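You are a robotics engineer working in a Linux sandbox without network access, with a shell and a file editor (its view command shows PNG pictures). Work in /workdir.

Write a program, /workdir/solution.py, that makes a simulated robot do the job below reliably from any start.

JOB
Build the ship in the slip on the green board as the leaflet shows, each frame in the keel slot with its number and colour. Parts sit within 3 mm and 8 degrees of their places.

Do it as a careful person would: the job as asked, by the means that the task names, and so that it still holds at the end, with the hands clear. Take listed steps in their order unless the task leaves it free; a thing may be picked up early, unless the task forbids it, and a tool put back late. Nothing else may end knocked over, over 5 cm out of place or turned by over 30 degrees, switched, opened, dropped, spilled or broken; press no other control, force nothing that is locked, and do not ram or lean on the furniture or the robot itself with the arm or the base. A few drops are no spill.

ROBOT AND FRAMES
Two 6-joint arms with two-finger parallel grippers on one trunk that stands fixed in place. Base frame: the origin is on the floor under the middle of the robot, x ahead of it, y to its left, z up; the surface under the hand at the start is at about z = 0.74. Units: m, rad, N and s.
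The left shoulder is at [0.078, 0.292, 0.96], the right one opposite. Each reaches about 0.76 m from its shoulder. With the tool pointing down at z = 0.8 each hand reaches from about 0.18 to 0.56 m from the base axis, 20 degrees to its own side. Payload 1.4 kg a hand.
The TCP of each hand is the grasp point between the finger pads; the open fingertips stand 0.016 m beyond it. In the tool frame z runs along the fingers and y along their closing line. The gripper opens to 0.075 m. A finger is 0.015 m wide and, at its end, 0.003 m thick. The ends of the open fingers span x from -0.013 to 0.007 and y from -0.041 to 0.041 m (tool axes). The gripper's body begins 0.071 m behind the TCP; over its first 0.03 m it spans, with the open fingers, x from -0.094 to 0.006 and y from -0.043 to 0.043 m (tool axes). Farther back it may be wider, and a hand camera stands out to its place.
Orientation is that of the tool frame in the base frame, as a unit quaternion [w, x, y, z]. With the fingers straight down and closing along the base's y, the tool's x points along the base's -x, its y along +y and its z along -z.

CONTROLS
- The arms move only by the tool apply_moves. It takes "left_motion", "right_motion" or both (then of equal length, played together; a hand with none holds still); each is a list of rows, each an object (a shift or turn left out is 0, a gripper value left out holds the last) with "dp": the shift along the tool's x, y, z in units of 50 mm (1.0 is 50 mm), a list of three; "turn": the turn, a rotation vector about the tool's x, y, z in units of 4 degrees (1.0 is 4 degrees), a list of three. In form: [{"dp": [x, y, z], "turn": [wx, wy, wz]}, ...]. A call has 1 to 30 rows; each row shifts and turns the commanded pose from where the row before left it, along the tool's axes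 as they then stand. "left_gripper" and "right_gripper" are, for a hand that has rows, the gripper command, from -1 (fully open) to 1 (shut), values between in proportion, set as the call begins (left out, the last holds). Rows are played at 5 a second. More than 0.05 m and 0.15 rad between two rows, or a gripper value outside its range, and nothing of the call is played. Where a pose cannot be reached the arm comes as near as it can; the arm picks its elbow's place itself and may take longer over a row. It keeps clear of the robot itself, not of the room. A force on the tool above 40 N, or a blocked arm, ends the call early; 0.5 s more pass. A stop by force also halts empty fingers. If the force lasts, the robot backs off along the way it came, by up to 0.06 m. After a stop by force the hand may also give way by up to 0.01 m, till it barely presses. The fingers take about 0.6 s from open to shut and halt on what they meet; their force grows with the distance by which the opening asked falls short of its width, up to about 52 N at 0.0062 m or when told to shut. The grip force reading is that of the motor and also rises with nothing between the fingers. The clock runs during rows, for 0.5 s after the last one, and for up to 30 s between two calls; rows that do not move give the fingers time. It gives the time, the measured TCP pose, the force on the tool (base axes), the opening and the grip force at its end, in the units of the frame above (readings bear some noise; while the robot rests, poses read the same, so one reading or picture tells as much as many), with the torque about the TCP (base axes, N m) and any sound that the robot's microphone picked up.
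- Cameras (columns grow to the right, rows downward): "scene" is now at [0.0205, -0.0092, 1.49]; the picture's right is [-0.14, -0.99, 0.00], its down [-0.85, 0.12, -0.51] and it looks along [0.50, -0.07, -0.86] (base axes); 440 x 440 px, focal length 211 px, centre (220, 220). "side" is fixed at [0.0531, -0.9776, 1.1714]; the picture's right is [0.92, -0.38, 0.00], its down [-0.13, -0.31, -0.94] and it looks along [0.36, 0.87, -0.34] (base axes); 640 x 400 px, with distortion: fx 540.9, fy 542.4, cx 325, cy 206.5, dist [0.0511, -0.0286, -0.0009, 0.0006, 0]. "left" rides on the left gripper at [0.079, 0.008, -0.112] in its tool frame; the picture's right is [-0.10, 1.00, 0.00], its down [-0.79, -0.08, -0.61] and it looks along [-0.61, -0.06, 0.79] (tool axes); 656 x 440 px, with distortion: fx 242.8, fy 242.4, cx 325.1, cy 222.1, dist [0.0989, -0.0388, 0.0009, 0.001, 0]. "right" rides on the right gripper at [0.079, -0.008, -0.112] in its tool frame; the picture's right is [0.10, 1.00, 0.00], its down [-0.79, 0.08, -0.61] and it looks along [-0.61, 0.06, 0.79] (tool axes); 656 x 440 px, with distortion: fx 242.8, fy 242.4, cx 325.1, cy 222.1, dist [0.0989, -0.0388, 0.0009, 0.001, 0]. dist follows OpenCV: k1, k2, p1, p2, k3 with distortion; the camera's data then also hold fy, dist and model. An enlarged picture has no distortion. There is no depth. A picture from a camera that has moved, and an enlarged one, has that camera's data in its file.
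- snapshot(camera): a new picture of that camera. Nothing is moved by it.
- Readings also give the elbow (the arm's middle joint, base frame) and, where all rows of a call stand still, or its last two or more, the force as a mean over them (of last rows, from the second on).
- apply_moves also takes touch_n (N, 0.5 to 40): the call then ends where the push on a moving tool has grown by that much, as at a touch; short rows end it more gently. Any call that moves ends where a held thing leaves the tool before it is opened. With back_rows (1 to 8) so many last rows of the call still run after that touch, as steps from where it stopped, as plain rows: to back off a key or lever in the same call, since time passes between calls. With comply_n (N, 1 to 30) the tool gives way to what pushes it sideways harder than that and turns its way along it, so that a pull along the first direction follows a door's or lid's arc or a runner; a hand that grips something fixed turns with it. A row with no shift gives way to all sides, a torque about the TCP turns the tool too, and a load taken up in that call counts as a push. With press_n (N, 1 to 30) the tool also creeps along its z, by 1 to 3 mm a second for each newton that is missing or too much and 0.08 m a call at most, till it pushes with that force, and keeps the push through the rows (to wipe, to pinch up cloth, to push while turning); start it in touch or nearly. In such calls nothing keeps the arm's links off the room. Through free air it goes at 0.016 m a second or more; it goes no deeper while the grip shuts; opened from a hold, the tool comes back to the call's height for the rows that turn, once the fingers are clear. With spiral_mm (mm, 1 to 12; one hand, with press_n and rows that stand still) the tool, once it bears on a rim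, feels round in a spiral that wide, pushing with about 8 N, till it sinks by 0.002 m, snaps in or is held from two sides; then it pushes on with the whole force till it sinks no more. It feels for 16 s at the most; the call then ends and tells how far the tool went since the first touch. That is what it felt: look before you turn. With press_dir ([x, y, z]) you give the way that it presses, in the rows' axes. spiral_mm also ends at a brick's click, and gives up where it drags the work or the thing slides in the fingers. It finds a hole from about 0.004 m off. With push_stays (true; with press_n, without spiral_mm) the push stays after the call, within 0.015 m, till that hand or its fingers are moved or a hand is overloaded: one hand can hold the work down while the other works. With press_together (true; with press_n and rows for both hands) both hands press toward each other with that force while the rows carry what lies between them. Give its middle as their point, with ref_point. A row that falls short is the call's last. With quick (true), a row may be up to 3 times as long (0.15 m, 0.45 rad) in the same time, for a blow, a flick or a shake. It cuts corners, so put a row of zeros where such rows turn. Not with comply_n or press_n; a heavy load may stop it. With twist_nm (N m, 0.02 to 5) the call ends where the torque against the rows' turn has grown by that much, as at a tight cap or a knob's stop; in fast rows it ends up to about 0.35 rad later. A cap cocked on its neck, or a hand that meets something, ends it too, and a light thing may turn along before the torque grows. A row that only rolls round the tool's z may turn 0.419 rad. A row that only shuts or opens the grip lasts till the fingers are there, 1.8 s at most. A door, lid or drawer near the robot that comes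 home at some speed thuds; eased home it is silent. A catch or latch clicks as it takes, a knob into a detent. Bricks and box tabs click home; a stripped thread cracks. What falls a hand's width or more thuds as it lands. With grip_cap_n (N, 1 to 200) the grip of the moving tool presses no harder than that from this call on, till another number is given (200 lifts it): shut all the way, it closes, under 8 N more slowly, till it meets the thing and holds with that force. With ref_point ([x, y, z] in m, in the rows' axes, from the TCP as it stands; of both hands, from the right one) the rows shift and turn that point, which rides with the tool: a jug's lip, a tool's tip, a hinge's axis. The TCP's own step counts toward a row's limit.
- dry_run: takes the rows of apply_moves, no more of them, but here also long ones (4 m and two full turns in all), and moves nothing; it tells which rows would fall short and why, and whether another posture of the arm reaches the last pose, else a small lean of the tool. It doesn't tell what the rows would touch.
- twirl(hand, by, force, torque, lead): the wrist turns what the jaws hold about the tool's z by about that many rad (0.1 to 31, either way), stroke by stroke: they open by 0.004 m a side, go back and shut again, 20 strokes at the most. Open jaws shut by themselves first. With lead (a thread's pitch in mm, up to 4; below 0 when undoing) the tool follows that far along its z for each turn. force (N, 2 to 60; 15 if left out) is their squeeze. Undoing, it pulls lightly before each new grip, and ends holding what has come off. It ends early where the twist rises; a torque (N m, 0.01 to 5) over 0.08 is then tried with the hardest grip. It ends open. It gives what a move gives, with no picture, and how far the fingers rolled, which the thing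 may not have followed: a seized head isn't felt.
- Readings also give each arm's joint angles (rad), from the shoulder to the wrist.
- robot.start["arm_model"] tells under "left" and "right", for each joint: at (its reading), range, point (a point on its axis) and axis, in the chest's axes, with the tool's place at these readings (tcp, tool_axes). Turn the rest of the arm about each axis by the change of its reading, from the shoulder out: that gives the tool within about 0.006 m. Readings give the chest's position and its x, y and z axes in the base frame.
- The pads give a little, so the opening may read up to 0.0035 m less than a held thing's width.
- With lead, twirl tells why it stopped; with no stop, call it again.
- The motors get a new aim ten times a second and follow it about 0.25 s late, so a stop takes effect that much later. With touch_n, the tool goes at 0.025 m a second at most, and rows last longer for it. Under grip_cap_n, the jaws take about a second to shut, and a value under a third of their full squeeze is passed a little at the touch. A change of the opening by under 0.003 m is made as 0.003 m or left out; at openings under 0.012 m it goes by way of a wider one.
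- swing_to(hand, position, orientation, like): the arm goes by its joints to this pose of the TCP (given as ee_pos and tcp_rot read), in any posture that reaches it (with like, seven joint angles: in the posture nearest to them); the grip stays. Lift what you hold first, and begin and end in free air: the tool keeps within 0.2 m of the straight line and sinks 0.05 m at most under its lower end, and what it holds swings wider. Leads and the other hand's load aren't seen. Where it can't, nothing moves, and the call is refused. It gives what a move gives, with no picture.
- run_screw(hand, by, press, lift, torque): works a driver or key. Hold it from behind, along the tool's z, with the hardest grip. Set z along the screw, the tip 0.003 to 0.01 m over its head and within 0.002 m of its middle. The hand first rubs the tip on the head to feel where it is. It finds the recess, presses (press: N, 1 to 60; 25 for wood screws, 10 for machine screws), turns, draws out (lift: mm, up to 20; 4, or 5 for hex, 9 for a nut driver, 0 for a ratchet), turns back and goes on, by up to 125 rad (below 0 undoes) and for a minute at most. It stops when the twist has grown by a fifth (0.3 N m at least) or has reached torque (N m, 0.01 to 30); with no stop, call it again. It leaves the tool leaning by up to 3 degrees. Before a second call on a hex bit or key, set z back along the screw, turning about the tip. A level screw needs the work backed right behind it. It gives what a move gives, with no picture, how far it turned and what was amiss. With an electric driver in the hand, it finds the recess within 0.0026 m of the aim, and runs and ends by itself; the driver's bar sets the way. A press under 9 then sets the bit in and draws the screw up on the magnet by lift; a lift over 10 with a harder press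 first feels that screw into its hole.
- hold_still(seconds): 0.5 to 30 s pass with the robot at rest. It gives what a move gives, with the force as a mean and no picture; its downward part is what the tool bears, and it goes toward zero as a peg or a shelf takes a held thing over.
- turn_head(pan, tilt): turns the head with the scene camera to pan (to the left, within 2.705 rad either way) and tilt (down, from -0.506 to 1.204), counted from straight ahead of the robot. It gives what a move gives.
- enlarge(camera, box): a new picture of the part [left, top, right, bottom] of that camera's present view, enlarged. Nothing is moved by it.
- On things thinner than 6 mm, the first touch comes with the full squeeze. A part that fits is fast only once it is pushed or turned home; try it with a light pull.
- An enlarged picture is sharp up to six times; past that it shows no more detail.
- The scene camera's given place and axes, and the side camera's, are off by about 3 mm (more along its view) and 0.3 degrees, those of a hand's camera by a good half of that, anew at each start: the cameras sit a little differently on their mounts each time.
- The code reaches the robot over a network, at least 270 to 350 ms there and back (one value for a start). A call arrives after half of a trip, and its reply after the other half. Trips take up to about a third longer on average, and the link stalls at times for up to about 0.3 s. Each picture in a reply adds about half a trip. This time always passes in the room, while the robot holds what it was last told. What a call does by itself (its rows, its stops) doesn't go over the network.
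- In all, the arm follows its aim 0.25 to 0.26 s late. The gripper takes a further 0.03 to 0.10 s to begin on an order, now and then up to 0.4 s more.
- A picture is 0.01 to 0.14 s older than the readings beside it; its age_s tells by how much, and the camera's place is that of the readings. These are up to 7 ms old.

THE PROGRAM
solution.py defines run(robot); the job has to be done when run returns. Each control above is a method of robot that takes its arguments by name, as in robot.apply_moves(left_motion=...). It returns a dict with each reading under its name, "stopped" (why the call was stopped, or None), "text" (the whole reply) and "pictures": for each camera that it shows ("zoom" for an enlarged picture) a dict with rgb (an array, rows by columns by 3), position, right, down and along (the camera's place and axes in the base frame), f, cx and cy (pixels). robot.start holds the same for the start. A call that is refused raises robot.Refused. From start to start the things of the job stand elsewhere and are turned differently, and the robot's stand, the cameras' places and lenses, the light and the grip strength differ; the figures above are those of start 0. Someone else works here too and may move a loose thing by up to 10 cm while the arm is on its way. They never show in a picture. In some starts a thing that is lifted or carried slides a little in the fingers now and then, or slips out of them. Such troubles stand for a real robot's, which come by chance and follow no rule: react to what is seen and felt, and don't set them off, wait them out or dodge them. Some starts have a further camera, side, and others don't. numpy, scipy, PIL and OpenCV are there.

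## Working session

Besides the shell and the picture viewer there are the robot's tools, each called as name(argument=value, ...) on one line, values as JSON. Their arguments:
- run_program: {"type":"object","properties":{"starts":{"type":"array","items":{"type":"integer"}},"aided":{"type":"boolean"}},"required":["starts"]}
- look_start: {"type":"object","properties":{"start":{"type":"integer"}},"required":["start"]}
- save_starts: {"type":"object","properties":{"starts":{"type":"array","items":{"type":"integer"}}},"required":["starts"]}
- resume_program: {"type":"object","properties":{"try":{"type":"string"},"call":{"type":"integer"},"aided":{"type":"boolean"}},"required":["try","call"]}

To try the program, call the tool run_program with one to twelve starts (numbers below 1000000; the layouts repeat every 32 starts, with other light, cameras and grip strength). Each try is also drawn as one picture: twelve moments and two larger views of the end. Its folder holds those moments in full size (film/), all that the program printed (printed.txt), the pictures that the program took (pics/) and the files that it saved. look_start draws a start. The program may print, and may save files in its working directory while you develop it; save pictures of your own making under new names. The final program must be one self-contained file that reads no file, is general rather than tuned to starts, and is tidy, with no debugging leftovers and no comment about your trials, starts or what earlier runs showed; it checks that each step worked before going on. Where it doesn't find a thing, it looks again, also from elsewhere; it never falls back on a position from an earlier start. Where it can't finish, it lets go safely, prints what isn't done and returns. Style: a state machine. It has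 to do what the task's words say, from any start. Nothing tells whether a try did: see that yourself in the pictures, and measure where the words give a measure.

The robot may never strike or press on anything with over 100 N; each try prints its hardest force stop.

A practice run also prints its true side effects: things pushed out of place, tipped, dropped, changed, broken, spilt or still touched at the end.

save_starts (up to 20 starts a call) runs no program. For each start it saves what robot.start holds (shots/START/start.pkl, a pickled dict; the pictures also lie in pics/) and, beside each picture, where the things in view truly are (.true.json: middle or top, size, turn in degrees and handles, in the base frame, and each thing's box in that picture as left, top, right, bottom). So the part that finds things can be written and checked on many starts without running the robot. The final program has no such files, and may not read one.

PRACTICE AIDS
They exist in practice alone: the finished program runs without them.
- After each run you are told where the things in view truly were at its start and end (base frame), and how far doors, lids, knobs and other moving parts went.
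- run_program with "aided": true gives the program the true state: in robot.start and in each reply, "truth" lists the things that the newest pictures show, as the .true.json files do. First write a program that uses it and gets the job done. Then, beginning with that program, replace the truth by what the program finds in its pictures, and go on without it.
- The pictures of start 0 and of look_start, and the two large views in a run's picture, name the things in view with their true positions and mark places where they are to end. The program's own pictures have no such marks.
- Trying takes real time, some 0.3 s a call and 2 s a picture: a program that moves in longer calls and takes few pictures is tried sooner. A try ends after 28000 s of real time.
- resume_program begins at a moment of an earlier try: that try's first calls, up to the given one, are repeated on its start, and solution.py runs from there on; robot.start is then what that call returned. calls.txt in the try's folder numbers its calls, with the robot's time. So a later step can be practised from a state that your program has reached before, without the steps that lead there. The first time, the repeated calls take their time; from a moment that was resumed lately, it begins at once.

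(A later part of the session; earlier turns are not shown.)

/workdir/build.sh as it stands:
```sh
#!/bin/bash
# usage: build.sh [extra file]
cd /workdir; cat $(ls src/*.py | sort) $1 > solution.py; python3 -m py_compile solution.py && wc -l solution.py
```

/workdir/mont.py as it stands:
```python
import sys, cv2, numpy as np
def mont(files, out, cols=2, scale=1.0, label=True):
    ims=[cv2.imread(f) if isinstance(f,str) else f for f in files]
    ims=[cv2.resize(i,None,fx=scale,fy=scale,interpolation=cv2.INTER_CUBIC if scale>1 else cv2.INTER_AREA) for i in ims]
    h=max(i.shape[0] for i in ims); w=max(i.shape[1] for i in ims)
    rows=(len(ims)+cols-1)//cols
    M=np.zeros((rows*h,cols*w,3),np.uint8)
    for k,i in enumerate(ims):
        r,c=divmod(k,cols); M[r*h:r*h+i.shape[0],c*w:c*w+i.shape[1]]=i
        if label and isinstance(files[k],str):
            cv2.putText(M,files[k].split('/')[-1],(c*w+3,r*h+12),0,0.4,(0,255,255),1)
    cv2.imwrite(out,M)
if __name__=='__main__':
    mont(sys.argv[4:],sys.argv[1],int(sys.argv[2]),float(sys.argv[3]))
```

```bash
cd /workdir && cat src/40_vision.py; cat dev.py; ls runs | tail -30
```

```text
# ----------------------------------------------------------------------------- seeing
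# The models are drawn as a camera would see them, and their poses are changed until the drawn
# edges and grid lines lie on those of the pictures.

TINT_SPREAD = np.array([0.5, 0.2, 0.22], np.float32)    # how far a surface may stray from its colour
TINT_STEP = np.array([0.2, 0.09, 0.11], np.float32)     # a step in colour that makes a fair edge


def tint(rgb):
    """Log brightness and two log colour ratios."""
    r, g, b = np.moveaxis(np.log(np.maximum(rgb, 0) + np.float32(10)), -1, 0)
    return np.stack([0.4 * r + 0.45 * g + 0.15 * b, r - g, b - g], -1)


def shade(up):
    """Share of a surface's colour that shows, by the upward part of its normal."""
    return np.array([0.56, 0.56, 0.5]) + np.where(up > 0, 0.46, 0.12)[:, None] * up[:, None]


def camera_pose(picture):
    axes = np.array([picture["right"], picture["down"], picture["along"]]).T
    return pose(picture["position"], square_up(axes))


class View:
    """An undistorted picture and the camera node that took it."""

    def __init__(self, picture, camera):
        self.camera = camera
        self.f, self.centre = picture["f"], np.array([picture["cx"], picture["cy"]]) - 0.5
        self.rgb = cv2.GaussianBlur(np.asarray(picture["rgb"], np.float32), (0, 0), 0.6)
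        self.height, self.width = self.rgb.shape[:2]
        self.gain = None

    def pixels(self, seen):
        return self.f * seen[..., :2] / np.maximum(seen[..., 2:], 1e-3) + self.centre

    def project(self, points):
        return self.pixels(apply(inv(self.camera.pose), points))

    def around(self, points, margin):
        """The piece of the view that shows the points, with a margin in pixels."""
        uv, size = self.project(points), np.array([self.width, self.height])
        low = np.clip(uv.min(0) - margin, 0, size - 8).astype(int)
        high = np.clip(uv.max(0) + margin, low + 8, size).astype(int)
        piece = copy.copy(self)
        piece.rgb, piece.centre = self.rgb[low[1]:high[1], low[0]:high[0]], self.centre - low
        piece.width, piece.height = high - low
        return piece

    def inside(self, uv, margin=0):
        return ((uv >= margin) & (uv <= np.array([self.width, self.height]) - 1 - margin)).all(-1)

    def sample(self, uv, image=None):
        return cv2.remap(self.rgb if image is None else image, uv.astype(np.float32), None, cv2.INTER_LINEAR,
                         borderMode=cv2.BORDER_REPLICATE)


def zoomed(robot, name, camera, points, least):
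    """A view from a camera, enlarged to the piece that holds the points, but to no less than a share of the whole."""
    lens = robot.start["pictures"][name]
    size = np.array(lens["rgb"].shape[1::-1])
    low, high = np.zeros(2), size
    if points is not None:
        seen = apply(inv(camera.pose), points)
        uv = lens["f"] * seen[:, :2] / np.maximum(seen[:, 2:], 0.02) + (lens["cx"], lens["cy"])
        low, high = np.clip(uv.min(0) - 40 * least, 0, size), np.clip(uv.max(0) + 40 * least, 0, size)
    half = size * np.clip(np.max((high - low) / size), least, 1) / 2
    middle = np.clip((low + high) / 2, half, size - half)
    box = np.rint(np.r_[middle - half, middle + half]).astype(int).tolist()
    return View(robot.enlarge(camera=name, box=box)["pictures"]["zoom"], camera)


def cut_near(loop, near=0.02):
    out = []
    for a, b in zip(loop, np.roll(loop, -1, 0)):
        if a[2] >= near:
            out.append(a)
        if (a[2] >= near) != (b[2] >= near):
            out.append(a + (b - a) * (near - a[2]) / (b[2] - a[2]))
    return np.array(out).reshape(-1, 3)


class Drawing:
    """Bodies as a view should show them: per pixel the face, and per face its colour and body."""

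    def __init__(self, view, bodies):
        self.view = view
        self.nearness = np.zeros((view.height, view.width), np.float32)
        self.face = np.zeros((view.height, view.width), np.int32)
        colours, owners = [np.zeros((1, 3))], [[-1]]
        to_camera, count = inv(view.camera.pose), 1
        for index, body in enumerate(bodies):
            T, shape = body.pose, body.shape
            self.paint(shape, to_camera @ T, count)
            colours.append(shape.colours * shade(shape.normals @ T[2, :3]))
            owners.append([index] * len(shape.normals))
            count += len(shape.normals)
        self.colours, self.owners = np.vstack(colours).astype(np.float32), np.concatenate(owners)
        if view.gain is None:
            view.gain = self.exposure()

    def paint(self, shape, T, offset):
        view, first = self.view, shape.first[:-1]
        seen, normals = apply(T, shape.points), shape.normals @ T[:3, :3].T
        plane = np.sum(seen[first] * normals, 1)
        uv = view.pixels(seen)
        near, far = np.minimum.reduceat(seen[:, 2], first), np.maximum.reduceat(seen[:, 2], first)
        low, high = np.minimum.reduceat(uv, first), np.maximum.reduceat(uv, first)
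        size = np.array([view.width, view.height])
        shown = (plane < -1e-6) & (far > 0.02) & (((high >= 0) & (low < size)).all(1) | (near < 0.02))
        for k in np.flatnonzero(shown):
            span = slice(shape.first[k], shape.first[k + 1])
            if near[k] < 0.02:
                loops = [view.pixels(cut_near(loop)) for loop in np.split(seen[span], shape.cuts[k])]
                loops = [loop for loop in loops if len(loop)]
                low[k], high[k] = np.vstack(loops).min(0), np.vstack(loops).max(0)
            else:
                loops = np.split(uv[span], shape.cuts[k]) if len(shape.cuts[k]) else [uv[span]]
            x0, y0 = max(int(low[k, 0]), 0), max(int(low[k, 1]), 0)
            x1, y1 = min(int(high[k, 0]) + 2, view.width), min(int(high[k, 1]) + 2, view.height)
            if x1 <= x0 or y1 <= y0:
                continue
            mask = np.zeros((y1 - y0, x1 - x0), np.uint8)
            cv2.fillPoly(mask, [np.rint((loop - (x0, y0)) * 8).astype(np.int32) for loop in loops], 1, shift=3)
            a, b, c = (normals[k] / plane[k]).tolist()
            xs = (np.arange(x0, x1, dtype=np.float32) - float(view.centre[0])) * (a / view.f)
            ys = (np.arange(y0, y1, dtype=np.float32) - float(view.centre[1])) * (b / view.f) + c
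            nearness = np.clip(xs + ys[:, None], float(1 / far[k]), float(1 / max(near[k], 0.02)))
            front = (nearness > self.nearness[y0:y1, x0:x1]) & mask.view(bool)
            np.copyto(self.nearness[y0:y1, x0:x1], nearness, where=front)
            np.copyto(self.face[y0:y1, x0:x1], offset + k, where=front)

    def exposure(self):
        """Per colour, how much brighter the picture is than the drawing."""
        drawn, seen = self.colours[self.face[::4, ::4]].reshape(-1, 3), self.view.rgb[::4, ::4].reshape(-1, 3)
        alike = (drawn.sum(1) > 200) & (np.abs(tint(drawn) - tint(seen)) < (0.9, 0.3, 0.35)).all(1)
        if alike.sum() < 200:
            return np.ones(3, np.float32)
        return np.median((seen[alike] + 5) / (drawn[alike] + 5), 0).astype(np.float32)

    def at(self, uv):
        x, y = np.clip(np.rint(uv).astype(int), 0, (self.view.width - 1, self.view.height - 1)).T
        return self.face[y, x], 1 / np.maximum(self.nearness[y, x], 1e-3)


def points_along(view, T, starts, ends, spacing):
    """Points spread over the segments, `spacing` pixels apart: segment, own place, pixel, direction, depth."""
    a, b = apply(T, starts), apply(T, ends)
    length = norm(b - a, axis=1)
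    depth = np.maximum(np.minimum(a[:, 2], b[:, 2]), 0.1)
    counts = np.floor(length * view.f / depth / 2 + RNG.random(len(a))).astype(int)
    which = np.repeat(np.arange(len(a)), counts)
    share = ((np.arange(len(which)) - np.repeat(np.cumsum(counts) - counts, counts) + 0.5) / counts[which])[:, None]
    own = starts[which] + share * (ends - starts)[which]
    seen = apply(T, own)
    uv = view.pixels(seen)
    step = view.pixels(seen + ((b - a)[which] / counts[which, None])) - uv
    run = np.floor(np.cumsum(np.minimum(norm(step, axis=1), spacing)) / spacing)
    keep = (np.diff(run, prepend=0) > 0) & (seen[:, 2] > 0.03) & view.inside(uv, 4)
    return which[keep], own[keep], uv[keep], unit(step[keep]), seen[keep, 2]


class Marks:
    """Points on one body's edges or grid lines, with the places across them where the picture has the like."""
    CHOICES = 4

    def __init__(self, drawing, index, body, reach, printed):
        view, shape = drawing.view, body.shape
        self.view, self.body, self.printed = view, body, printed
        T = inv(view.camera.pose) @ body.pose
        if printed:
            which, own, uv, along, depth = points_along(view, T, shape.lines[:, 0], shape.lines[:, 1], 22)
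        else:
            edges = shape.edges
            sight = inv(T)[:3, 3] - edges[:, :3]
            front_a, front_b = np.sum(sight * edges[:, 6:9], 1) > 0, np.sum(sight * edges[:, 9:12], 1) > 0
            edges = edges[np.where(edges[:, 12] > 0, front_a != front_b, front_a | front_b)]
            spacing = np.clip(norm(shape.high - shape.low) * view.f / max(T[2, 3], 0.1) / 40, 3, 9)
            which, own, uv, along, depth = points_along(view, T, edges[:, :3], edges[:, 3:6], spacing)
        across = np.c_[-along[:, 1], along[:, 0]]
        faces, depths = (np.stack(sides, 1) for sides in zip(drawing.at(uv - 2 * across), drawing.at(uv + 2 * across)))
        mine, known = drawing.owners[faces] == index, drawing.colours[faces].any(2)
        tints = tint(drawing.colours[faces])
        if printed:
            keep = mine.all(1) & (view.f * 0.02 / depth > 12)
        else:
            bulge = 0.007 * mine * edges[which, 12:]    # a round body stands out in front of its outline
            clear = (depths + bulge).min(1) > depth * (1 - 5 / view.f) - 0.0005
            keep = clear & mine.any(1) & (norm((tints[:, 1] - tints[:, 0]) / TINT_STEP, axis=1) > 0.9)
        self.own, self.uv, self.across, self.depth = own[keep], uv[keep], across[keep], depth[keep]
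        if len(self.own):
            steps = int(np.clip(reach * view.f / np.median(self.depth), 2.5, 60)) + 4
            self.search(along[keep], tints[keep], known[keep], steps)

    def search(self, along, tints, known, steps):
        """Finds the best few places for each mark, given the tints on its two sides, as far as they are known."""
        view = self.view
        offsets = np.arange(-steps, steps + 1)
        line = self.uv[:, None] + offsets[None, :, None] * self.across[:, None]
        slides = (-4, -2, 0, 2, 4) if self.printed else (-1.5, 0, 1.5)
        profile = sum(view.sample(line + slide * along[:, None]) for slide in slides) / (len(slides) * view.gain)
        colour = tint(profile)
        if self.printed:
            sides, light = np.stack([colour[:, :-6], colour[:, 6:]], 2), colour[..., 0]
            response = (light[:, 2:-4] + 2 * light[:, 3:-3] + light[:, 4:-2]) / 4 - sides[..., 0].mean(2)
            strength = np.clip((light[:, 3:-3] - sides[..., 0].max(2) - 0.02) / 0.08, 0, 1)
        else:
            sides = np.stack([colour[:, 1:-5], colour[:, 5:-1]], 2)
            response = norm(profile[:, 4:-2] - profile[:, 2:-4], axis=2)
            expected, change = (tints[:, 1:] - tints[:, :1]) / TINT_STEP, (colour[:, 4:-2] - colour[:, 2:-4]) / TINT_STEP
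            step = np.where(known.all(1)[:, None], np.sum(change * unit(expected), 2), 0.7 * norm(change, axis=2))
            strength = np.clip((step - 0.15) / (0.35 * np.minimum(norm(expected, axis=2), 4)), 0, 1)
        stray = (sides - tints[:, None]) / TINT_SPREAD * known[:, None, :, None]
        stray[..., 0] *= np.where(stray[..., 0] < 0, 0.7, 1)            # shadows are common
        strength = strength / (1 + (np.sum(stray ** 2, (2, 3)) / 5) ** 2)
        left, middle, right = response[:, :-2], response[:, 1:-1], response[:, 2:]
        strength = strength[:, 1:-1] * ((middle > left) & (middle >= right)) * view.inside(line[:, 4:-4], 2)
        place = offsets[4:-4] + 0.5 * (left - right) / np.minimum(left - 2 * middle + right, -1e-6)
        best = np.argsort(-strength, axis=1)[:, :self.CHOICES]
        self.strength = np.take_along_axis(strength, best, 1)
        self.offset = np.where(self.strength > 0, np.take_along_axis(place, best, 1), 0)

    def slope(self, node):
        """How the marks move across themselves, in pixels, for a twist of the node in its own axes."""
        sign = int(self.body.rides_on(node)) - int(self.view.camera.rides_on(node))
        if sign == 0:
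            return np.zeros((len(self.own), 6))
        ray = (self.uv - self.view.centre) / self.view.f
        push = np.c_[self.across, -np.sum(self.across * ray, 1)] * (self.view.f / self.depth)[:, None]
        to_node = inv(node.pose)
        push = push @ (to_node @ self.view.camera.pose)[:3, :3].T
        return sign * np.c_[push, np.cross(apply(to_node @ self.body.pose, self.own), push)]

    def misses(self):
        return self.offset - np.sum((self.view.project(apply(self.body.pose, self.own)) - self.uv) * self.across, 1)[:, None]

    def agreement(self):
        """For each mark, from 0 to 1, how well the picture bears it out."""
        width = np.maximum(1.0, 0.0003 * self.view.f / self.depth)[:, None]
        return np.max(np.minimum(2 * self.strength, 1) * np.exp(-0.5 * (self.misses() / width) ** 2), 1)


def leeway(shift, turn, pivot=(0, 0, 0), axes=np.eye(3)):
    """The twists by which a node may well be off: shifts along `axes` and turns about them through `pivot`."""
    shift, turn = axes * np.broadcast_to(shift, 3), axes * np.broadcast_to(turn, 3)
    return np.block([[shift, skew(pivot) @ turn], [np.zeros((3, 3)), turn]])


class Fit:
    """Moves the nodes in `free` (node: leeway) until the bodies in `watched` match the views."""

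    def __init__(self, views, bodies, watched, free, reaches, starts=24):
        self.free = free
        self.base = {node: node.local for node in free}
        self.spans = dict(zip(free, np.split(np.arange(sum(b.shape[1] for b in free.values())),
                                             np.cumsum([b.shape[1] for b in free.values()]))))
        self.x = np.zeros(sum(len(span) for span in self.spans.values()))
        self.spread = np.eye(len(self.x))
        for stage, reach in enumerate(reaches):
            self.marks = []
            for view in views:
                drawing = Drawing(view, bodies)
                for body in watched:
                    for printed in (False, True)[:1 + bool(len(body.shape.lines))]:
                        marks = Marks(drawing, bodies.index(body), body, reach, printed)
                        if len(marks.own):
                            self.marks.append(marks)
            if self.marks and free:
                self.solve(reach, starts if stage == 0 else 1)

    def solve(self, reach, starts):
        marks = self.marks
        slope = np.vstack([np.hstack([m.slope(node) @ basis for node, basis in self.free.items()]) for m in marks])
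        offset = np.vstack([m.offset for m in marks]) + (slope @ self.x)[:, None]
        strength = np.vstack([m.strength for m in marks])
        per_metre = np.concatenate([m.view.f / m.depth for m in marks])
        fine = np.hypot(0.5, 0.00012 * per_metre)
        x = self.x + RNG.standard_normal((starts, len(self.x))) * (np.arange(starts) > 0)[:, None]
        widest = reach / (4 if starts > 1 else 2.5)
        for blur in np.r_[np.geomspace(widest, 0.0001, 10), 0, 0, 0]:
            width = np.hypot(fine, blur * per_metre)
            miss = offset - (x @ slope.T)[:, :, None]
            like = strength * np.exp(-0.5 * (miss / width[:, None]) ** 2)
            share = like / (like.sum(2, keepdims=True) + 0.1)
            weight = 0.25 / width ** 2
            normal = np.einsum("sn,ni,nj->sij", share.sum(2) * weight, slope, slope, optimize=True) + np.eye(x.shape[1])
            x = np.linalg.solve(normal, ((np.sum(share * offset, 2) * weight) @ slope)[..., None])[..., 0]
        best = np.argmax(0.25 * np.log(like.sum(2) + 0.1).sum(1) - 0.5 * np.sum(x * x, 1))
        self.x, self.spread = x[best], inv(normal[best])
        for node, basis in self.free.items():
            node.local = self.base[node] @ twist_pose(basis @ self.x[self.spans[node]])

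    def undo(self):
        for node, local in self.base.items():
            node.local = local

    def covariance(self, node):
        span = self.spans[node]
        return self.free[node] @ self.spread[np.ix_(span, span)] @ self.free[node].T

    def support(self, bodies=None, views=None):
        """The share of the marks that the pictures bear out, and how many marks there are."""
        values = [m.agreement() for m in self.marks if m.body in (bodies or [m.body]) and m.view in (views or [m.view])]
        values = np.concatenate(values) if values else np.zeros(0)
        return values.sum() / (len(values) + 3), len(values)


def match_colours(view, bodies, tool, basis):
    """Moves a tool that may be far off, within its leeway, until its camera sees the drawn colours."""
    drawing = Drawing(view, bodies)
    uv = RNG.random((2500, 2)) * (view.width - 1, view.height - 1)
    face, depth = drawing.at(uv)
    fixed = np.array([not body.rides_on(tool) for body in bodies] + [False])
    keep = fixed[drawing.owners[face]]
    points = (np.c_[(uv - view.centre) / view.f, np.ones(len(uv))] * depth[:, None])[keep]
    expected = tint(drawing.colours[face[keep]])
    free = (fixed[drawing.owners[drawing.face]] | (drawing.face == 0)).astype(np.float32)
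    seen = tint(cv2.GaussianBlur(view.rgb, (0, 0), 1.5) / view.gain)
    mount, middle, spread = view.camera.local, np.zeros(6), np.eye(6)
    for count in (1200, 500, 400, 300, 300, 300, 300):
        tries = RNG.multivariate_normal(middle, spread, count)
        uv = view.pixels(apply(inv(twist_pose(tries @ basis.T) @ mount) @ mount, points))
        weight = view.inside(uv) * view.sample(uv, free)
        stray = np.sum(((view.sample(uv, seen) - expected) / TINT_SPREAD) ** 2, 2)
        score = np.sum(weight / (1 + stray / 3), 1) / (weight.sum(1) + 20) - 0.0005 * np.sum(tries ** 2, 1)
        best = tries[np.argsort(-score)[:30]]
        middle, spread = best.mean(0), 1.5 * np.cov(best.T)
    tool.local = tool.local @ twist_pose(basis @ middle)


import glob, json, pickle, sys, time, os
exec(compile(''.join(open(f).read() for f in sorted(glob.glob('/workdir/src/[0-8]*.py'))),'lib','exec'))
from mont import mont
np.set_printoptions(precision=2,suppress=True,linewidth=200)
def loadpic(f):
    d=json.load(open(f.replace('.png','.json'))); d['rgb']=cv2.imread(f)[:,:,::-1].copy()
    if 'dist' in d:
        K=np.array([[d['f'],0,d['cx']-.5],[0,d['fy'],d['cy']-.5],[0,0,1]]); K2=K.copy(); K2[1,1]=d['f']
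        d['rgb']=cv2.undistort(d['rgb'],K,np.array(d['dist']),None,K2)
    return d
def overlay(view,fit,s=1.0,crop=None):
    im=cv2.resize(np.clip(view.rgb,0,255).astype(np.uint8)[:,:,::-1],None,fx=s,fy=s,interpolation=cv2.INTER_CUBIC)
    for m in fit.marks:
        if m.view is not view: continue
        for p,a in zip(view.project(apply(m.body.pose,m.own)),m.agreement()):
            c=(0,0,255) if a<0.4 else ((255,255,0) if m.printed else (255,0,0))
            x,y=np.rint((p+.5)*s-.5).astype(int); im[max(y,0):y+2,max(x,0):x+2]=c
    if crop: im=im[int(crop[1]*s):int(crop[3]*s),int(crop[0]*s):int(crop[2]*s)]
    return im
def drawn(view,bodies):
    d=Drawing(view,bodies); return np.clip(d.colours[d.face]*view.gain,0,255).astype(np.uint8)[:,:,::-1]
def plot(Y,w=600,h=230):
    Y=np.array(Y); im=np.full((h,w,3),255,np.uint8); lo,hi=Y.min(),Y.max(); f=lambda v:(h-10-(v-lo)/(hi-lo)*(h-20))
    st=10**np.floor(np.log10(hi-lo)); st/=2 if (hi-lo)/st<3 else 1
    for v in np.arange(np.ceil(lo/st)*st,hi,st): cv2.line(im,(0,int(f(v))),(w,int(f(v))),(220,)*3); cv2.putText(im,f'{v:.1f}',(0,int(f(v))),0,.4,(0,0,0))
    for y,c in zip(Y.T,[(0,0,255),(0,160,0),(255,0,0),(0,160,255),(200,0,200),(0,0,0)]):
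        cv2.polylines(im,[np.c_[np.linspace(30,w-5,len(y)),f(y)].astype(np.int32)],False,c,1,cv2.LINE_AA)
    return im
019_start0
019_start6
020_start0
021_start0
022_start0
022_start6
023_start0
023_start6
024_start0
024_start6
025_start0
025_start1
025_start6
026_start0
026_start1
026_start4
026_start6
027_start1
027_start10
027_start11
027_start3
027_start5
027_start7
027_start8
027_start9
028_start0
028_start8
029_start0
029_start4
029_start6
```

```bash
cd /workdir && ./build.sh && (timeout 550 python3 t14.py 0 2 7 > v/t14a.txt 2>&1 & timeout 550 python3 t33.py 0 2 > v/t33a.txt 2>&1; wait); cat v/t14a.txt v/t33a.txt
```

```text
2033 solution.py
0 0.76 0.85 10s 
2 0.72 0.84 14s near cask:1.04 tilt90; capstan:1.46(4mm);
7 0.75 0.84 17s deckhouse:0.00; capstan:1.06;
0 6s 2s keel:R1/7 f1:L2/28 f2:L2/28 f3:L2/28 f4:L2/35 f5:L3/35 f6:L3/42 f7:L8/49 f8:L6/56 f9:R4/49 aft deck:R10/42 fore deck:R2/7 deckhouse:R3/21 grating:R4/7 far cask:R5/21 near cask:L5/28 capstan:R3/-0 aft mast:R2/28 fore mast:R2/21
2 43s [early far cask R19/35 to [ 0.35 -0.2   0.74] [0. 0. 1.]] [early near cask R36/-53 to [ 0.33 -0.34  0.75] [-0.    0.31  0.95]] 38s keel:R2/21 f1:L2/35 f2:L2/35 f3:L2/35 f4:L2/35 f5:L3/42 f6:L4/49 f7:L5/56 f8:L14/28>>R4/49 f9:R6/56 aft deck:R7/28 fore deck:R3/-0 deckhouse:L6/35 grating:R4/-7 far cask:R5/28 near cask:R4/21 capstan:R4/-0 aft mast:R3/35 fore mast:R2/28
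```

```bash
cd /workdir && cat sm.py lg; ./sm.py 027; ls runs/029_start0/pics | tail -12; ls runs/029_start6/pics | tail -12; grep -n "enlarge" runs/027_start7/calls.txt | tail -20 | cut -c1-150
```

```text
#!/usr/bin/env python3
# sm.py RUNPREFIX [-v part]: one line per part attempt
import sys,re,glob
for d in sorted(glob.glob(f'/workdir/runs/{sys.argv[1]}*'),key=lambda d:(d.split('_')[0],int(d.split('start')[1].split('_')[0]))):
    try: lines=open(d+'/log.txt').read().split('\n')
    except FileNotFoundError: continue
    out=[]; cur=None; t='?'
    for l in lines:
        m=re.match(r'\[(\d+) t=(\d+) real=(\d+)(?: cpu=\d+)?\] (\w+) ?(.*)',l)
        if m:
            t=m[2]
            if m[4]=='approach': out.append(f'{m[5].replace("frame ","f").replace(" ","_")}@{m[1]}{arm}:'); last=None
            elif m[4] in('seek','survey') and out: out[-1]+=f' <{m[4]}@{m[1]}>'
            continue
        m=re.match(r'\s+plan .* (left|right) cost .* to (\S+) \[(.*)\]',l)
        if m: arm=m[1][0].upper()+('~' if m[2]=='board/slip' and 'keel' not in l else '')
        m=re.match(r'\s+gate (\S+)',l)
        if m and out:
            if m[1]==last: out[-1]=out[-1][:-1]+str(min(9,int(out[-1][-1])+1)) if out[-1][-1].isdigit() else out[-1]+'1'
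            else: out[-1]+='1'
            last=m[1]
        if 'EXC' in l or 'STOP' in l or 'Error' in l or ('missing' in l and '[]' not in l):
            e='!'+l.strip().replace('EXC Trouble','')[:70]+' '; last=None
            if sum(o.startswith(e) for o in out)<3: out.append(e)
    print(d.split('/')[-1],f't={t}',' '.join(out))
#!/bin/bash
sed 's/  */ /g; s/\[ /[/g; s/ \]/]/g' runs/$1*/log.txt
027_start1 t=2636 !missing ['aft deck 1.11']  keel@20R:2111 f1@57L:319 !('the frame 1 does not go in') 319 !('the frame 1 does not go in') 211 f1@238L:3112 f2@265L:2121 f3@290L:3112 f4@317L:2131 f5@345L:3112 f6@372L:4199 !('the frame 6 does not go in') 219 !('the frame 6 does not go in') 341 f6@562L:319 !('the frame 6 does not go in') 219211 f6@741L:2292 f7@828L:2132 f8@857L:2121 f9@882L~:31 f9@905R:2111 aft_deck@932R~:31 aft_deck@958R:3251 fore_deck@1005R:291 deckhouse@1076R:311 grating@1099R:451 far_cask@1132R:411 near_cask@1159R:311 capstan@1183R:31 aft_mast@1204R:511 fore_mast@1231R:411
027_start3 t=1822 keel@22R:4111 f1@65L:319 !('the frame 1 does not go in') 219 !('the frame 1 does not go in') 211 f1@245L:319 !('the frame 1 does not go in') 219311 f1@426L:3112 f2@453L:3121 f3@480L:4141 f4@513L:2131 f5@541L:419 !('the frame 5 does not go in') 3191 f6@684L:2191 f7@742L:31199 !('the frame 7 does not go in') 2114 !('the left camera does not make out the board')  !('the left camera does not make out the board')  !('the left camera does not make out the board') 
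027_start5 t=1123 keel@20R:4111 f1@63L:419 !('the frame 1 does not go in') 3119 !('the frame 1 does not go in') 411 f1@251L:319 !('the frame 1 does not go in') 319421 f1@439L:219211
027_start7 t=265 !missing ['deckhouse 0.00']  capstan@22R~:21 keel@42R: !STOP stopped in row 5 (right hand): the held thing left the tool; the   !('the right arm was stopped: stopped in row 5 (right hand): the held t  <seek@55> <survey@55> !missing ['keel 0.00', 'deckhouse 0.00']  !('no grip brings the keel to its place')  !('no grip brings the keel to its place')  !('no grip brings the keel to its place') 
027_start8 t=1945 !missing ['near cask 1.14']  keel@20R:4112 f1@65L:4111 f2@93L:3151 f3@126L:3111 f4@151L:3191 f5@218L~:211 f5@240R:219 !('the frame 5 does not go in') 319 !('the frame 5 does not go in') 239 f5@460R:3111 f6@486R:219 !('the frame 6 does not go in') 319 !('the frame 6 does not go in') 271 f6@678R:2111 f7@701R:3148 f8@747L~:311 f8@771R:3121 f9@798R:3121 aft_deck@826R:3131 !('no grip brings the fore deck to its place')  !('no grip brings the fore deck to its place')  !('no grip brings the fore deck to its place') 
027_start9 t=1620 !missing ['aft deck 1.18']  keel@22R:2211 f1@62L:4119 f2@146L:319 !('the frame 2 does not go in') 3113 f3@257R:3111 f4@284L:3195 f5@342L~:211 f5@364R:2139 !('the frame 5 does not go in') 219 !('the frame 5 does not go in') 439 !('the frame 5 does not go in') 219229231
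027_start10 t=875 !missing ['aft deck 1.10', 'fore deck 1.13']  keel@22L:3112 f1@58L:31791129 !('the frame 1 does not go in') 3119 !('the frame 1 does not go in') 211 f1@239L:419 !('the frame 1 does not go in') 319311 f1@426L: !('the left camera does not make out the board') 311
027_start11 t=1114 !missing ['near cask 1.17']  keel@20R:2112 f1@60L:419 !('the frame 1 does not go in') 219 !('the frame 1 does not go in') 211 f1@242L:319 !('the frame 1 does not go in') 319311 f1@425L:3198 !('the left camera does not make out the board') 311
108_zoom.json
108_zoom.png
109_zoom.json
109_zoom.png
110_zoom.json
110_zoom.png
111_zoom.json
111_zoom.png
112_zoom.json
112_zoom.png
113_zoom.json
113_zoom.png
110_zoom.json
110_zoom.png
111_zoom.json
111_zoom.png
112_zoom.json
112_zoom.png
113_zoom.json
113_zoom.png
114_zoom.json
114_zoom.png
115_zoom.json
115_zoom.png
73:73 161.1 s enlarge
74:74 161.6 s enlarge
76:76 169.6 s enlarge
77:77 170.2 s enlarge
79:79 178.0 s enlarge
80:80 178.5 s enlarge
82:82 189.2 s enlarge
83:83 189.7 s enlarge
86:86 201.7 s enlarge
87:87 202.2 s enlarge
89:89 209.7 s enlarge
90:90 210.2 s enlarge
93:93 223.2 s enlarge
94:94 223.7 s enlarge
96:96 229.1 s enlarge
97:97 229.6 s enlarge
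100:100 240.4 s enlarge
101:101 240.9 s enlarge
103:103 246.8 s enlarge
104:104 247.4 s enlarge
```

```bash
cd /workdir && ./sm.py 028; ./sm.py 029; ./sm.py 026; grep -h "real=" runs/027_start1/log.txt | tail -1; ./lg 027_start1 | grep -A70 "approach frame 1" | head -100
```

```text
026_start0 t=1342 keel@22R:2211 f1@60L:3111 f2@83L:3131 f3@111L:3121 f4@136L:2111 f5@157L:4122 f6@186L:3121 f7@212L:3161 f8@245L:2112 f9@269R:3122 aft_deck@297R~:41 aft_deck@324R:3335 fore_deck@378R:2951 deckhouse@448R:311 grating@469R:411 far_cask@492R:211 near_cask@512R:31 capstan@533R: <seek@535> <survey@535> !missing ['capstan 1.10']  capstan@547R: !('the capstan is not seen in the hand') 31 capstan@568R:31 aft_mast@589R:311 fore_mast@611R: !('the fore mast is not seen in the hand')  !('the fore mast is not seen in the hand')  !('the fore mast is not seen in the hand') 11
026_start1 t=1687 !missing ['aft deck 1.09']  keel@20R:4112 f1@64L:4111 f2@90L:2111 f3@112L:4111 f4@138L:2121 f5@162L:2111 f6@183L:4121 f7@210L:3131 f8@237L:1 !('the frame 8 is not seen in the hand') 2161 f9@275L~:41 f9@297R:3119 aft_deck@393R~:31 aft_deck@418R:3419 fore_deck@482R: <seek@484> <survey@484> !missing ['aft deck 1.19']  fore_deck@493R:341 deckhouse@530R:59 !('the deckhouse does not go in') 59 !('the deckhouse does not go in') 8 !('the deckhouse cannot be lined up') 8 !('the deckhouse cannot be lined up') 8 !('the deckhouse cannot be lined up') 888
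026_start4 t=1322 !missing ['aft deck 1.12', 'fore deck 1.19']  keel@22R:2211 f1@60L:3111 f2@83L:4111 f3@108L:3121 f4@133L:4192 f5@184L:3121 f6@210R:3121 f7@236R:2141 f8@265L~:311 f8@288R:3111 f9@311R:4121 aft_deck@362R~:31 aft_deck@388R:38131 fore_deck@452R:3111 deckhouse@482R:211 grating@501R:411 far_cask@526R:31 near_cask@546R:22 capstan@565R:21 aft_mast@582R: !('the aft mast is not seen in the hand')  !('the aft mast is not seen in the hand') 1 !('the aft mast is not seen in the hand') 
026_start6 t=1390 !missing ['aft deck 1.16']  keel@22R:4112 f1@66L:4111 f2@91L:3111 f3@115L:3111 f4@138L:3111 f5@162L:2141 f6@189L:3131 f7@216L:3191 f8@255L:3131 f9@282L:312594 aft_deck@350R:33151111 fore_deck@411R:3621 deckhouse@461R:311 grating@484R:311 far_cask@507R:22 near_cask@528R:311 capstan@550R:411 aft_mast@574R:1 !('the aft mast is not seen in the hand')  !('the aft mast is not seen in the hand')  !('the aft mast is not seen in the hand') 431
[1257 t=2636 real=5978 cpu=302] finish fore mast
[57 t=115 real=233 cpu=26] approach frame 1
 f018 v2 tool[-0.8 -1.8 -1.6][0.4 -0.1 0.1] st 0.83/1228 | frame 1 0.75/84 [0.5 -0.7 0.1][-0.6 -0.2 -0.3]
[60 t=119 real=241 cpu=27] grasp frame 1
 f019 v1 tool[-0.6 0.5 0.8][0.1 -0. -0.1] st 0.87/347 | frame 1 0.63/69 [-0. 0. 0.][-0.1 -0. 0.]
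 f020 v1 tool[0.7 -0.3 -0.6][-0. 0. 0.1] st 0.89/381 | frame 1 0.66/35 [0.4 0.3 0.2][0.4 -0.3 0.2]
 f021 v1 tool[0. -0. -0.][-0. -0. 0.] st 0.89/387 | frame 1 0.74/32 [4.1 0.2 -0.8][0.8 -0.5 0.6]
[65 t=130 real=256 cpu=28] carry frame 1
 f022 v2 tool[-0. 2.1 -0.2][0. -0. 0.2] st 0.79/1368 | keel 0.78/255 [0.1 -0.3 0.2][-0. 0.3 0.] | frame 1 0.77/29 [0.4 0.2 -0.3][0.1 0.2 0.]
 f023 v1 tool[-0.1 -0.1 0.][-0.1 0. -0.] st 0.80/561 | keel 0.80/252 [0.1 -0.3 0.2][-0. 0.3 -0.] | frame 1 0.78/30 [0.4 0.4 -0.3][0.5 0.3 0.4]
[68 t=135 real=269 cpu=29] line_up frame 1
 f024 v1 tool[0.6 -1.6 -0.2][0. 0.1 0.1] st 0.79/545 | keel 0.78/255 [0.2 -0.2 0.2][0. 0.3 -0.] | frame 1 0.81/30 [0. 0. 0.][0.1 0. 0.1]
 gate 50 f024 [-1. -1.6 53.8] r[-0.1 -0.2 0.1] aim [-0.9 0.4] d [-0.2 0.1 -2.6] F [-0.3 0.3 0.5] w 4.2
 f025 v1 tool[-0.1 -0.4 -0.2][0.1 0. 0.] st 0.75/513 | keel 0.71/255 [0.2 -0.3 0.2][0. 0.3 -0.] | frame 1 0.82/30 [-0.2 0. -0.][0. 0.1 0.1]
 gate 50 f025 [-0.5 -0.7 51.5] r[-0.1 0. 0.2] aim [-0.9 0.4] d [-0.3 0.6 -0.9] F [0.4 -0.3 1.1] w 4.2
[72 t=145 real=287 cpu=29] work_in frame 1
 gate 50 f025 [-0.5 -0.7 51.5] r[-0.1 0. 0.2] aim [-0.9 0.4] d [-0.3 0.6 -0.9] F [0.4 -0.3 1.1] w 4.2
 f026 v1 tool[-0.2 0.7 0.3][-0.1 0.1 0.] st 0.76/479 | keel 0.77/244 [0.1 0.1 0.2][0. 0.3 -0.] | frame 1 0.81/24 [-0. -0.1 0.][-0.1 0. 0.]
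 gate 34 f026 [-0.5 0.2 35.3] r[-0.1 -0.1 0.1] aim [-0.9 0.4] d [0. 0.6 -1.5] F [0.2 -0.2 0.6] w 4.2
 f027 v1 tool[-0.3 -0.1 0.3][0. -0.1 -0.1] st 0.81/454 | keel 0.81/228 [0.1 0.1 0.2][0. 1.6 -0.] | frame 1 0.72/22 [-0. 0.1 -0.1][0. 0.1 0.]
 gate 17 f027 [1. 0. 20.7] r[-0.1 -1.7 0.1] aim [-0.9 0.4] d [-1.8 0.3 -3.6] F [0.2 -0.4 1.] w 4.2
 f028 v1 tool[0.3 -0. -0.][-0.1 0.1 0.] st 0.80/470 | keel 0.81/233 [0.1 0.1 0.2][0. 2. -0.] | frame 1 0.69/22 [0. 0. -0.1][0.1 0.1 -0.]
 gate 17 f028 [1.1 -0. 20.7] r[-0.1 -1.5 -0.2] aim [-0.9 0.4] d [-3.4 1.2 -4.4] F [-0.5 0. 0.8] w 4.2
 f029 v1 tool[-0. -0.2 0.2][0.1 -0.1 0.1] st 0.80/470 | keel 0.79/237 [0.1 -0.3 0.2][0. 2. -0.] | frame 1 0.74/19 [0.1 0. -0.1][0. 0. 0.]
 gate 17 f029 [-0.4 -0.1 20.7] r[-0.4 -0.2 -0.1] aim [-1.3 0.5] d [-0.9 0.4 -3.7] F [3.4 -1.2 2.] w 4.2
 f030 v1 tool[-0.2 1.1 0.3][-0.1 0. -0.2] st 0.80/464 | keel 0.80/232 [0.1 -0.3 0.2][0. 2.2 -0.] | frame 1 0.79/21 [0. 0. -0.1][0.1 0.1 -0.]
 gate 17 f030 [-0.2 -0.1 20.7] r[-0.5 -0.7 -0.1] aim [-1.3 0.5] d [-2.4 2.1 -4.8] F [1.1 -1.2 3.] w 4.2
 f031 v1 tool[0.1 -0.9 -0.6][0.1 -0.1 0.2] st 0.79/464 | keel 0.78/234 [0.1 -0.5 0.1][0. 1.8 -0.] | frame 1 0.72/21 [0.1 0. -0.1][0. -0. -0.]
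 gate 17 f031 [0.6 -0.1 20.7] r[0.1 0.2 -0.2] aim [-1.1 0.5] d [-1.8 -0.1 -3.1] F [-0.4 -1.3 0.4] w 4.2
 f032 v1 tool[-0.1 0.1 0.2][-0. 0.1 -0.] st 0.78/461 | keel 0.79/230 [0.1 -0.6 0.2][0. 2.3 -0.] | frame 1 0.73/21 [0. 0.1 -0.1][0.1 0.1 -0.]
 gate 17 f032 [0.8 -0.1 20.7] r[-0.3 -1. -0.2] aim [-1.1 0.5] d [-3.5 1.2 -4.7] F [-0.3 -0.8 3.6] w 4.2
 f033 v1 tool[0.2 -0.2 0.][-0. -0. 0.] st 0.79/469 | keel 0.79/235 [0.1 -0.5 0.2][0. 2.1 -0.] | frame 1 0.67/20 [0.1 0.1 -0.1][0.1 -0. -0.]
 gate 17 f033 [-0.5 -0. 20.6] r[-0.2 -0.3 0.] aim [-1.3 0.5] d [-0.7 0.1 -3.6] F [-0.7 -0.7 2.4] w 4.2
 f034 v1 tool[0.1 0. -0.][0. -0.1 0.1] st 0.78/462 | keel 0.77/232 [0.1 -0.4 0.2][0. 2.2 -0.] | frame 1 0.71/19 [0.1 0. -0.][0. -0.2 -0.]
 gate 17 f034 [-0.4 -0.1 20.7] r[-0.5 -0.8 -0.] aim [-1.3 0.5] d [-2.4 1.1 -4.6] F [0.1 -1. 3.] w 4.2
 f035 v1 tool[-0.3 0.3 0.][-0.1 0. -0.1] st 0.79/460 | keel 0.79/230 [0.1 -0.5 0.2][0. 2.2 -0.] | frame 1 0.79/21 [0.1 0. -0.1][0.1 -0.1 -0.]
 gate 17 f035 [0.5 -0.1 20.6] r[-0.3 -0.2 -0.] aim [-1. 0.9] d [-1.1 1.1 -3.3] F [0.1 -0.1 1.5] w 4.2
 f036 v1 tool[0.2 -0.4 -0.2][0. -0. -0.] st 0.80/466 | keel 0.79/232 [0.1 -0.5 0.2][0. 2.3 -0.] | frame 1 0.74/21 [0.1 0.1 0.][0.1 -0.1 -0.]
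 gate 17 f036 [0.7 -0.1 20.7] r[-0.4 -0.6 -0.] aim [-1. 0.9] d [-3.6 1.1 -4.6] F [0. -0.2 3.4] w 4.2
 f037 v1 tool[-0.1 0.3 -0.][0. 0. 0.] st 0.80/463 | keel 0.80/235 [0.1 -0.6 0.1][0. 2.2 -0.] | frame 1 0.74/21 [0. 0. -0.][0.1 -0.1 -0.]
 gate 17 f037 [0.2 -0.1 20.7] r[-0.2 -0.2 0.] aim [-1.1 0.2] d [-1.2 0.5 -3.5] F [-0.7 -0.4 1.4] w 4.2
 f038 v1 tool[-0.2 0.4 0.2][0. -0.1 0.] st 0.80/462 | keel 0.80/232 [0.1 -0.6 0.1][0. 2.2 -0.] | frame 1 0.76/20 [0.1 0. -0.1][0.1 -0. -0.1]
 gate 17 f038 [0.8 -0.1 20.7] r[-0.4 -0.6 -0.] aim [-1.1 0.2] d [-3. 1.2 -4.6] F [0. -0.7 2.7] w 4.2
 f039 v1 tool[-0. 0.2 0.1][-0.1 0.1 -0.1] st 0.81/471 | keel 0.80/235 [0.1 -0.6 0.2][0. 1.8 -0.] | frame 1 0.81/19 [0.1 0.1 -0.1][0.1 -0.1 -0.]
 gate 17 f039 [-0.3 -0. 20.7] r[-0.2 0.1 0.2] aim [-1.6 0.1] d [-0.9 0.3 -3.6] F [0.2 -0.5 1.3] w 4.2
 f040 v1 tool[-0. -0.1 0.][0.1 -0.1 0.1] st 0.79/464 | keel 0.79/234 [0.1 -0.5 0.1][0. 2.2 -0.] | frame 1 0.71/19 [0.1 0. 0.][0.1 -0.2 -0.]
 gate 17 f040 [-0.1 -0.1 20.7] r[-0.3 -0.9 0.1] aim [-1.6 0.1] d [-3.3 0.8 -4.7] F [0.1 -0.5 2.6] w 4.2
 f041 v1 tool[0.3 -0.2 -0.1][-0.1 0.1 0.] st 0.80/461 | keel 0.80/233 [0.1 -0.3 0.2][0. 2. -0.] | frame 1 0.78/21 [0.1 0.1 -0.][0.1 -0.2 -0.]
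 gate 17 f041 [-1.7 -0. 20.7] r[-0.1 0. 0.1] aim [-1.9 1.] d [-0.4 0.5 -3.7] F [-0.5 0. 0.6] w 4.2
 f042 v1 tool[0.2 -0.3 -0.1][0. -0.1 0.1] st 0.78/464 | keel 0.79/231 [0.1 -0.4 0.1][0. 2. -0.] | frame 1 0.68/20 [0.1 0.1 0.][0.1 -0.3 0.]
 gate 17 f042 [-1.7 -0. 20.8] r[-0.1 -0.2 -0.1] aim [-1.3 -0.] d [0.1 -0.2 -3.7] F [-2.2 -0.2 1.7] w 4.2
 f043 v1 tool[-0.1 0.1 0.1][-0.1 0. -0.1] st 0.79/468 | keel 0.80/237 [0.1 -0.3 0.2][0. 2. -0.] | frame 1 0.72/23 [0.1 0.1 -0.][0.1 -0.1 0.]
 gate 17 f043 [2.5 -0. 20.7] r[-0.2 -0.3 -0.] aim [0.6 0.8] d [-1.4 0.6 -3.4] F [0.1 0.6 0.8] w 4.2
 f044 v1 tool[-0.2 0.2 0.][0. 0.1 -0.1] st 0.80/458 | keel 0.79/232 [0.1 0. 0.2][0. 1.7 -0.] | frame 1 0.74/19 [0.1 0. -0.][0. -0.1 0.]
 gate 17 f044 [-0.4 -0.1 20.8] r[-0.4 0.1 -0.1] aim [-0.6 1.6] d [0.1 1.1 -3.6] F [0. -0.3 1.8] w 4.2
 f045 v1 tool[0.1 -0.1 0.1][0.1 -0. 0.] st 0.79/460 | keel 0.78/232 [0.1 0. 0.2][0. 2.2 -0.] | frame 1 0.78/20 [0.1 0.1 0.][0.1 -0.2 -0.]
 gate 17 f045 [0. -0.1 20.7] r[-0.5 -1. -0.2] aim [-0.6 1.6] d [-2.5 1.9 -4.9] F [1.8 -1.3 3.7] w 4.2
 f046 v1 tool[0.3 -0.2 -0.3][0.1 -0. 0.] st 0.79/468 | keel 0.78/236 [0.2 -0.5 0.2][0. 1.1 -0.] | frame 1 0.71/21 [0.1 0. 0.][0.1 -0.1 -0.1]
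 gate 17 f046 [1.1 -0.1 20.8] r[-0.2 1.3 -0.2] aim [0. 0.6] d [-1.1 0.8 -3.7] F [-0.3 0.6 1.7] w 4.2
 f047 v1 tool[-0.4 1.1 0.3][-0.1 -0. -0.1] st 0.80/460 | keel 0.80/233 [0.1 -0.5 0.2][0. 2.2 -0.] | frame 1 0.70/20 [0.1 0.1 -0.][0.1 -0.1 -0.]
 gate 17 f047 [2.5 -0.1 20.6] r[-0.5 -1.6 -0.] aim [0. 0.6] d [-4. 2.3 -4.6] F [1.8 -1.2 2.3] w 4.2
 f048 v1 tool[0.2 -1. -0.3][0.1 -0. 0.2] st 0.79/464 | keel 0.78/232 [0.2 -0.5 0.1][0. 2.1 -0.] | frame 1 0.74/21 [0.1 0.1 0.][0.1 -0.2 -0.]
 gate 17 f048 [0.5 -0. 20.7] r[0.2 -0.5 0.1] aim [-1.1 0.] d [-1.7 -0.7 -3.] F [0.2 -0.3 1.7] w 4.2
 f049 v1 tool[0.1 -0.4 -0.1][0.1 -0.1 0.1] st 0.80/466 | keel 0.80/235 [0.1 -0.5 0.1][0. 2.5 -0.] | frame 1 0.72/24 [0.1 0.1 0.][0.1 -0.1 0.1]
 gate 17 f049 [0.7 -0. 20.7] r[0.2 -1.1 0.1] aim [-1.1 0.] d [-3.4 0.8 -4.4] F [0.3 -0.6 3.4] w 4.2
 f050 v1 tool[-0. 0.6 0.1][-0. 0.1 -0.1] st 0.80/460 | keel 0.77/229 [0.2 -0.5 0.2][0. 0.9 -0.] | frame 1 0.75/18 [0.1 0.1 -0.][0.1 -0.1 0.]
 gate 17 f050 [-0.1 -0. 20.7] r[-0. 1.5 0.3] aim [-1.8 -0.3] d [-0.6 0.5 -3.8] F [-0.6 -0.1 1.7] w 4.2
 f051 v1 tool[-0.5 1.1 0.9][-0.1 -0. -0.2] st 0.80/467 | keel 0.80/234 [0.1 -0.5 0.2][0. 2.1 -0.] | frame 1 0.76/19 [0.1 0. -0.][0.1 -0.1 -0.]
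 gate 17 f051 [0.7 -0.1 20.7] r[-0.4 -1.7 0.1] aim [-1.8 -0.3] d [-3.6 1.6 -5.2] F [2.1 -1.7 2.4] w 4.2
 f052 v1 tool[0.7 -1.8 -0.9][-0. -0.1 0.2] st 0.79/467 | keel 0.79/233 [0.2 -0.4 0.1][0. 2. -0.] | frame 1 0.76/21 [0.1 0.1 0.1][0.1 -0.2 -0.]
 gate 17 f052 [-0.7 -0.1 20.7] r[0.3 -0.2 0.1] aim [-1. -0.9] d [-1.4 -2.4 -2.9] F [-3.6 3. 1.8] w 4.2
 f053 v1 tool[0.1 -0.1 0.][-0. 0. -0.1] st 0.80/462 | keel 0.81/232 [0.1 -0.5 0.2][0. 2.2 -0.] | frame 1 0.78/19 [0.1 0.1 -0.][0.1 -0.1 0.]
--
[238 t=498 real=1153 cpu=52] approach frame 1
 f108 v2 tool[-1.1 0.6 -0.2][0.1 -0.1 -0.1] st 0.80/1221 | frame 1 0.71/81 [-3. 0.2 0.1][0.2 1.6 -0.2]
[241 t=501 real=1159 cpu=53] grasp frame 1
 f109 v1 tool[0.2 -1.3 0.6][0.2 0. 0.2] st 0.85/344 | frame 1 0.69/62 [-0.4 0.1 -0.][-0. 0.4 0.]
 f110 v1 tool[0.2 0.1 -0.4][-0. 0.1 -0.] st 0.88/384 | frame 1 0.66/31 [0.3 0.5 0.3][0.7 -0.5 0.2]
 f111 v1 tool[-0. 0. -0.][0. 0. 0.] st 0.89/384 | frame 1 0.67/30 [4.4 0.4 -0.6][0.9 -0.9 0.4]
[246 t=512 real=1176 cpu=54] carry frame 1
 f112 v2 tool[0.5 1.7 -0.1][0. -0.2 0.1] st 0.77/1345 | keel 0.79/252 [0.2 0.2 0.2][0. -0. -0.1] | frame 1 0.75/29 [0.1 0.2 0.][0.4 1. 0.]
 f113 v1 tool[0.1 0.2 -0.][0.1 -0. 0.] st 0.79/558 | keel 0.80/252 [0.2 0.3 0.1][0. 0.1 -0.] | frame 1 0.72/28 [1.4 0. -0.5][0.3 0.4 0.1]
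[249 t=516 real=1189 cpu=55] line_up frame 1
 f114 v1 tool[0. -0.4 -0.1][-0.1 -0. 0.1] st 0.74/503 | keel 0.72/262 [0.2 0.3 0.1][0. 0.1 -0.] | frame 1 0.73/23 [-0.1 -0.1 -0.1][-0.1 0.1 0.]
 gate 50 f114 [-2.5 -1.5 50.6] r[-0.2 0.1 -0.3] aim [-0.9 0.4] d [0.9 0.8 -0.4] F [-3.8 2.3 -0.5] w 4.2
 f115 v1 tool[0.5 -0.8 -0.][0.1 0.1 0.] st 0.74/505 | keel 0.74/261 [0.2 0.3 0.1][0. 0.1 -0.] | frame 1 0.67/27 [-0. -0.2 -0.][-0.1 -0.1 -0.]
 gate 50 f115 [-1.7 -0.1 49.3] r[0.1 -0.2 -0.1] aim [-0.9 0.4] d [0.3 -0.2 0.4] F [-2.2 1.6 0.6] w 4.2
[253 t=527 real=1208 cpu=55] work_in frame 1
 gate 50 f115 [-1.7 -0.1 49.3] r[0.1 -0.2 -0.1] aim [-0.9 0.4] d [0.3 -0.2 0.4] F [-2.2 1.6 0.6] w 4.2
 f116 v1 tool[0.1 -0.3 0.1][0. 0. 0.] st 0.74/474 | keel 0.75/239 [0.2 -0.3 0.1][0. 0.1 -0.] | frame 1 0.75/21 [0.1 -0.2 -0.3][-0.1 -0.5 -0.]
 gate 34 f116 [-0.7 0.6 33.6] r[0.1 -0.4 -0.2] aim [-0.9 0.4] d [-0. 0.1 0.1] F [-0.8 0.1 0.5] w 4.2
 f117 v1 tool[-0.5 -0.1 -0.1][-0. -0. 0.] st 0.78/462 | keel 0.81/239 [0.2 0.2 0.2][0. 0.2 -0.] | frame 1 0.52/23 [-0. -0.1 0.1][-0.1 -0. -0.1]
 gate 17 f117 [0.2 0.4 19.3] r[-0. 0.2 -0.2] aim [-0.9 0.4] d [-0.7 -0.8 -1.4] F [-0.6 -0.5 2.6] w 4.2
 f118 v1 tool[0. 0.1 0.3][0.1 0.2 0.1] st 0.72/445 | keel 0.80/202 [0.2 0.4 0.1][0. -0.2 -0.] | frame 1 0.60/23 [0.4 -0.1 -0.2][-0. -1. -0.1]
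 gate -2 f118 [1. 0.1 1.] r[-0.3 -1. -0.2] aim [-0.9 0.4] d [-3.5 1.3 -3.3] F [-0.2 -1.2 2.3] w 4.2
 f119 v1 tool[-0.2 0.2 0.1][-0.1 -0. 0.1] st 0.73/440 | keel 0.80/198 [0.2 0.4 0.1][0. -0.3 -0.] | frame 1 0.53/20 [0.2 -0.1 -0.4][0. -0.5 -0.1]
 gate -2 f119 [0.7 -0. 0.6] r[-0.4 -0.7 -0.2] aim [-0.9 0.4] d [-5.3 2.5 -4.2] F [-0.2 -1.3 2.6] w 4.2
[261 t=542 real=1243 cpu=56] release frame 1
[264 t=549 real=1255 cpu=56] check frame 1
 f120 v1 tool[0.9 -0.5 -0.3][0. -0.1 -0.] st 0.73/523 | keel 0.76/246 [0.3 0.4 0.1][0. 0.2 -0.] | frame 1 0.66/67 [-0.8 -0.3 0.2][-0.5 0.1 -0.5]
 TRUTH number one frame [0.521, 0.085, 0.803] [0.775, 0.831] -90.0 0 mine [518.4 82.9 803.2]
```

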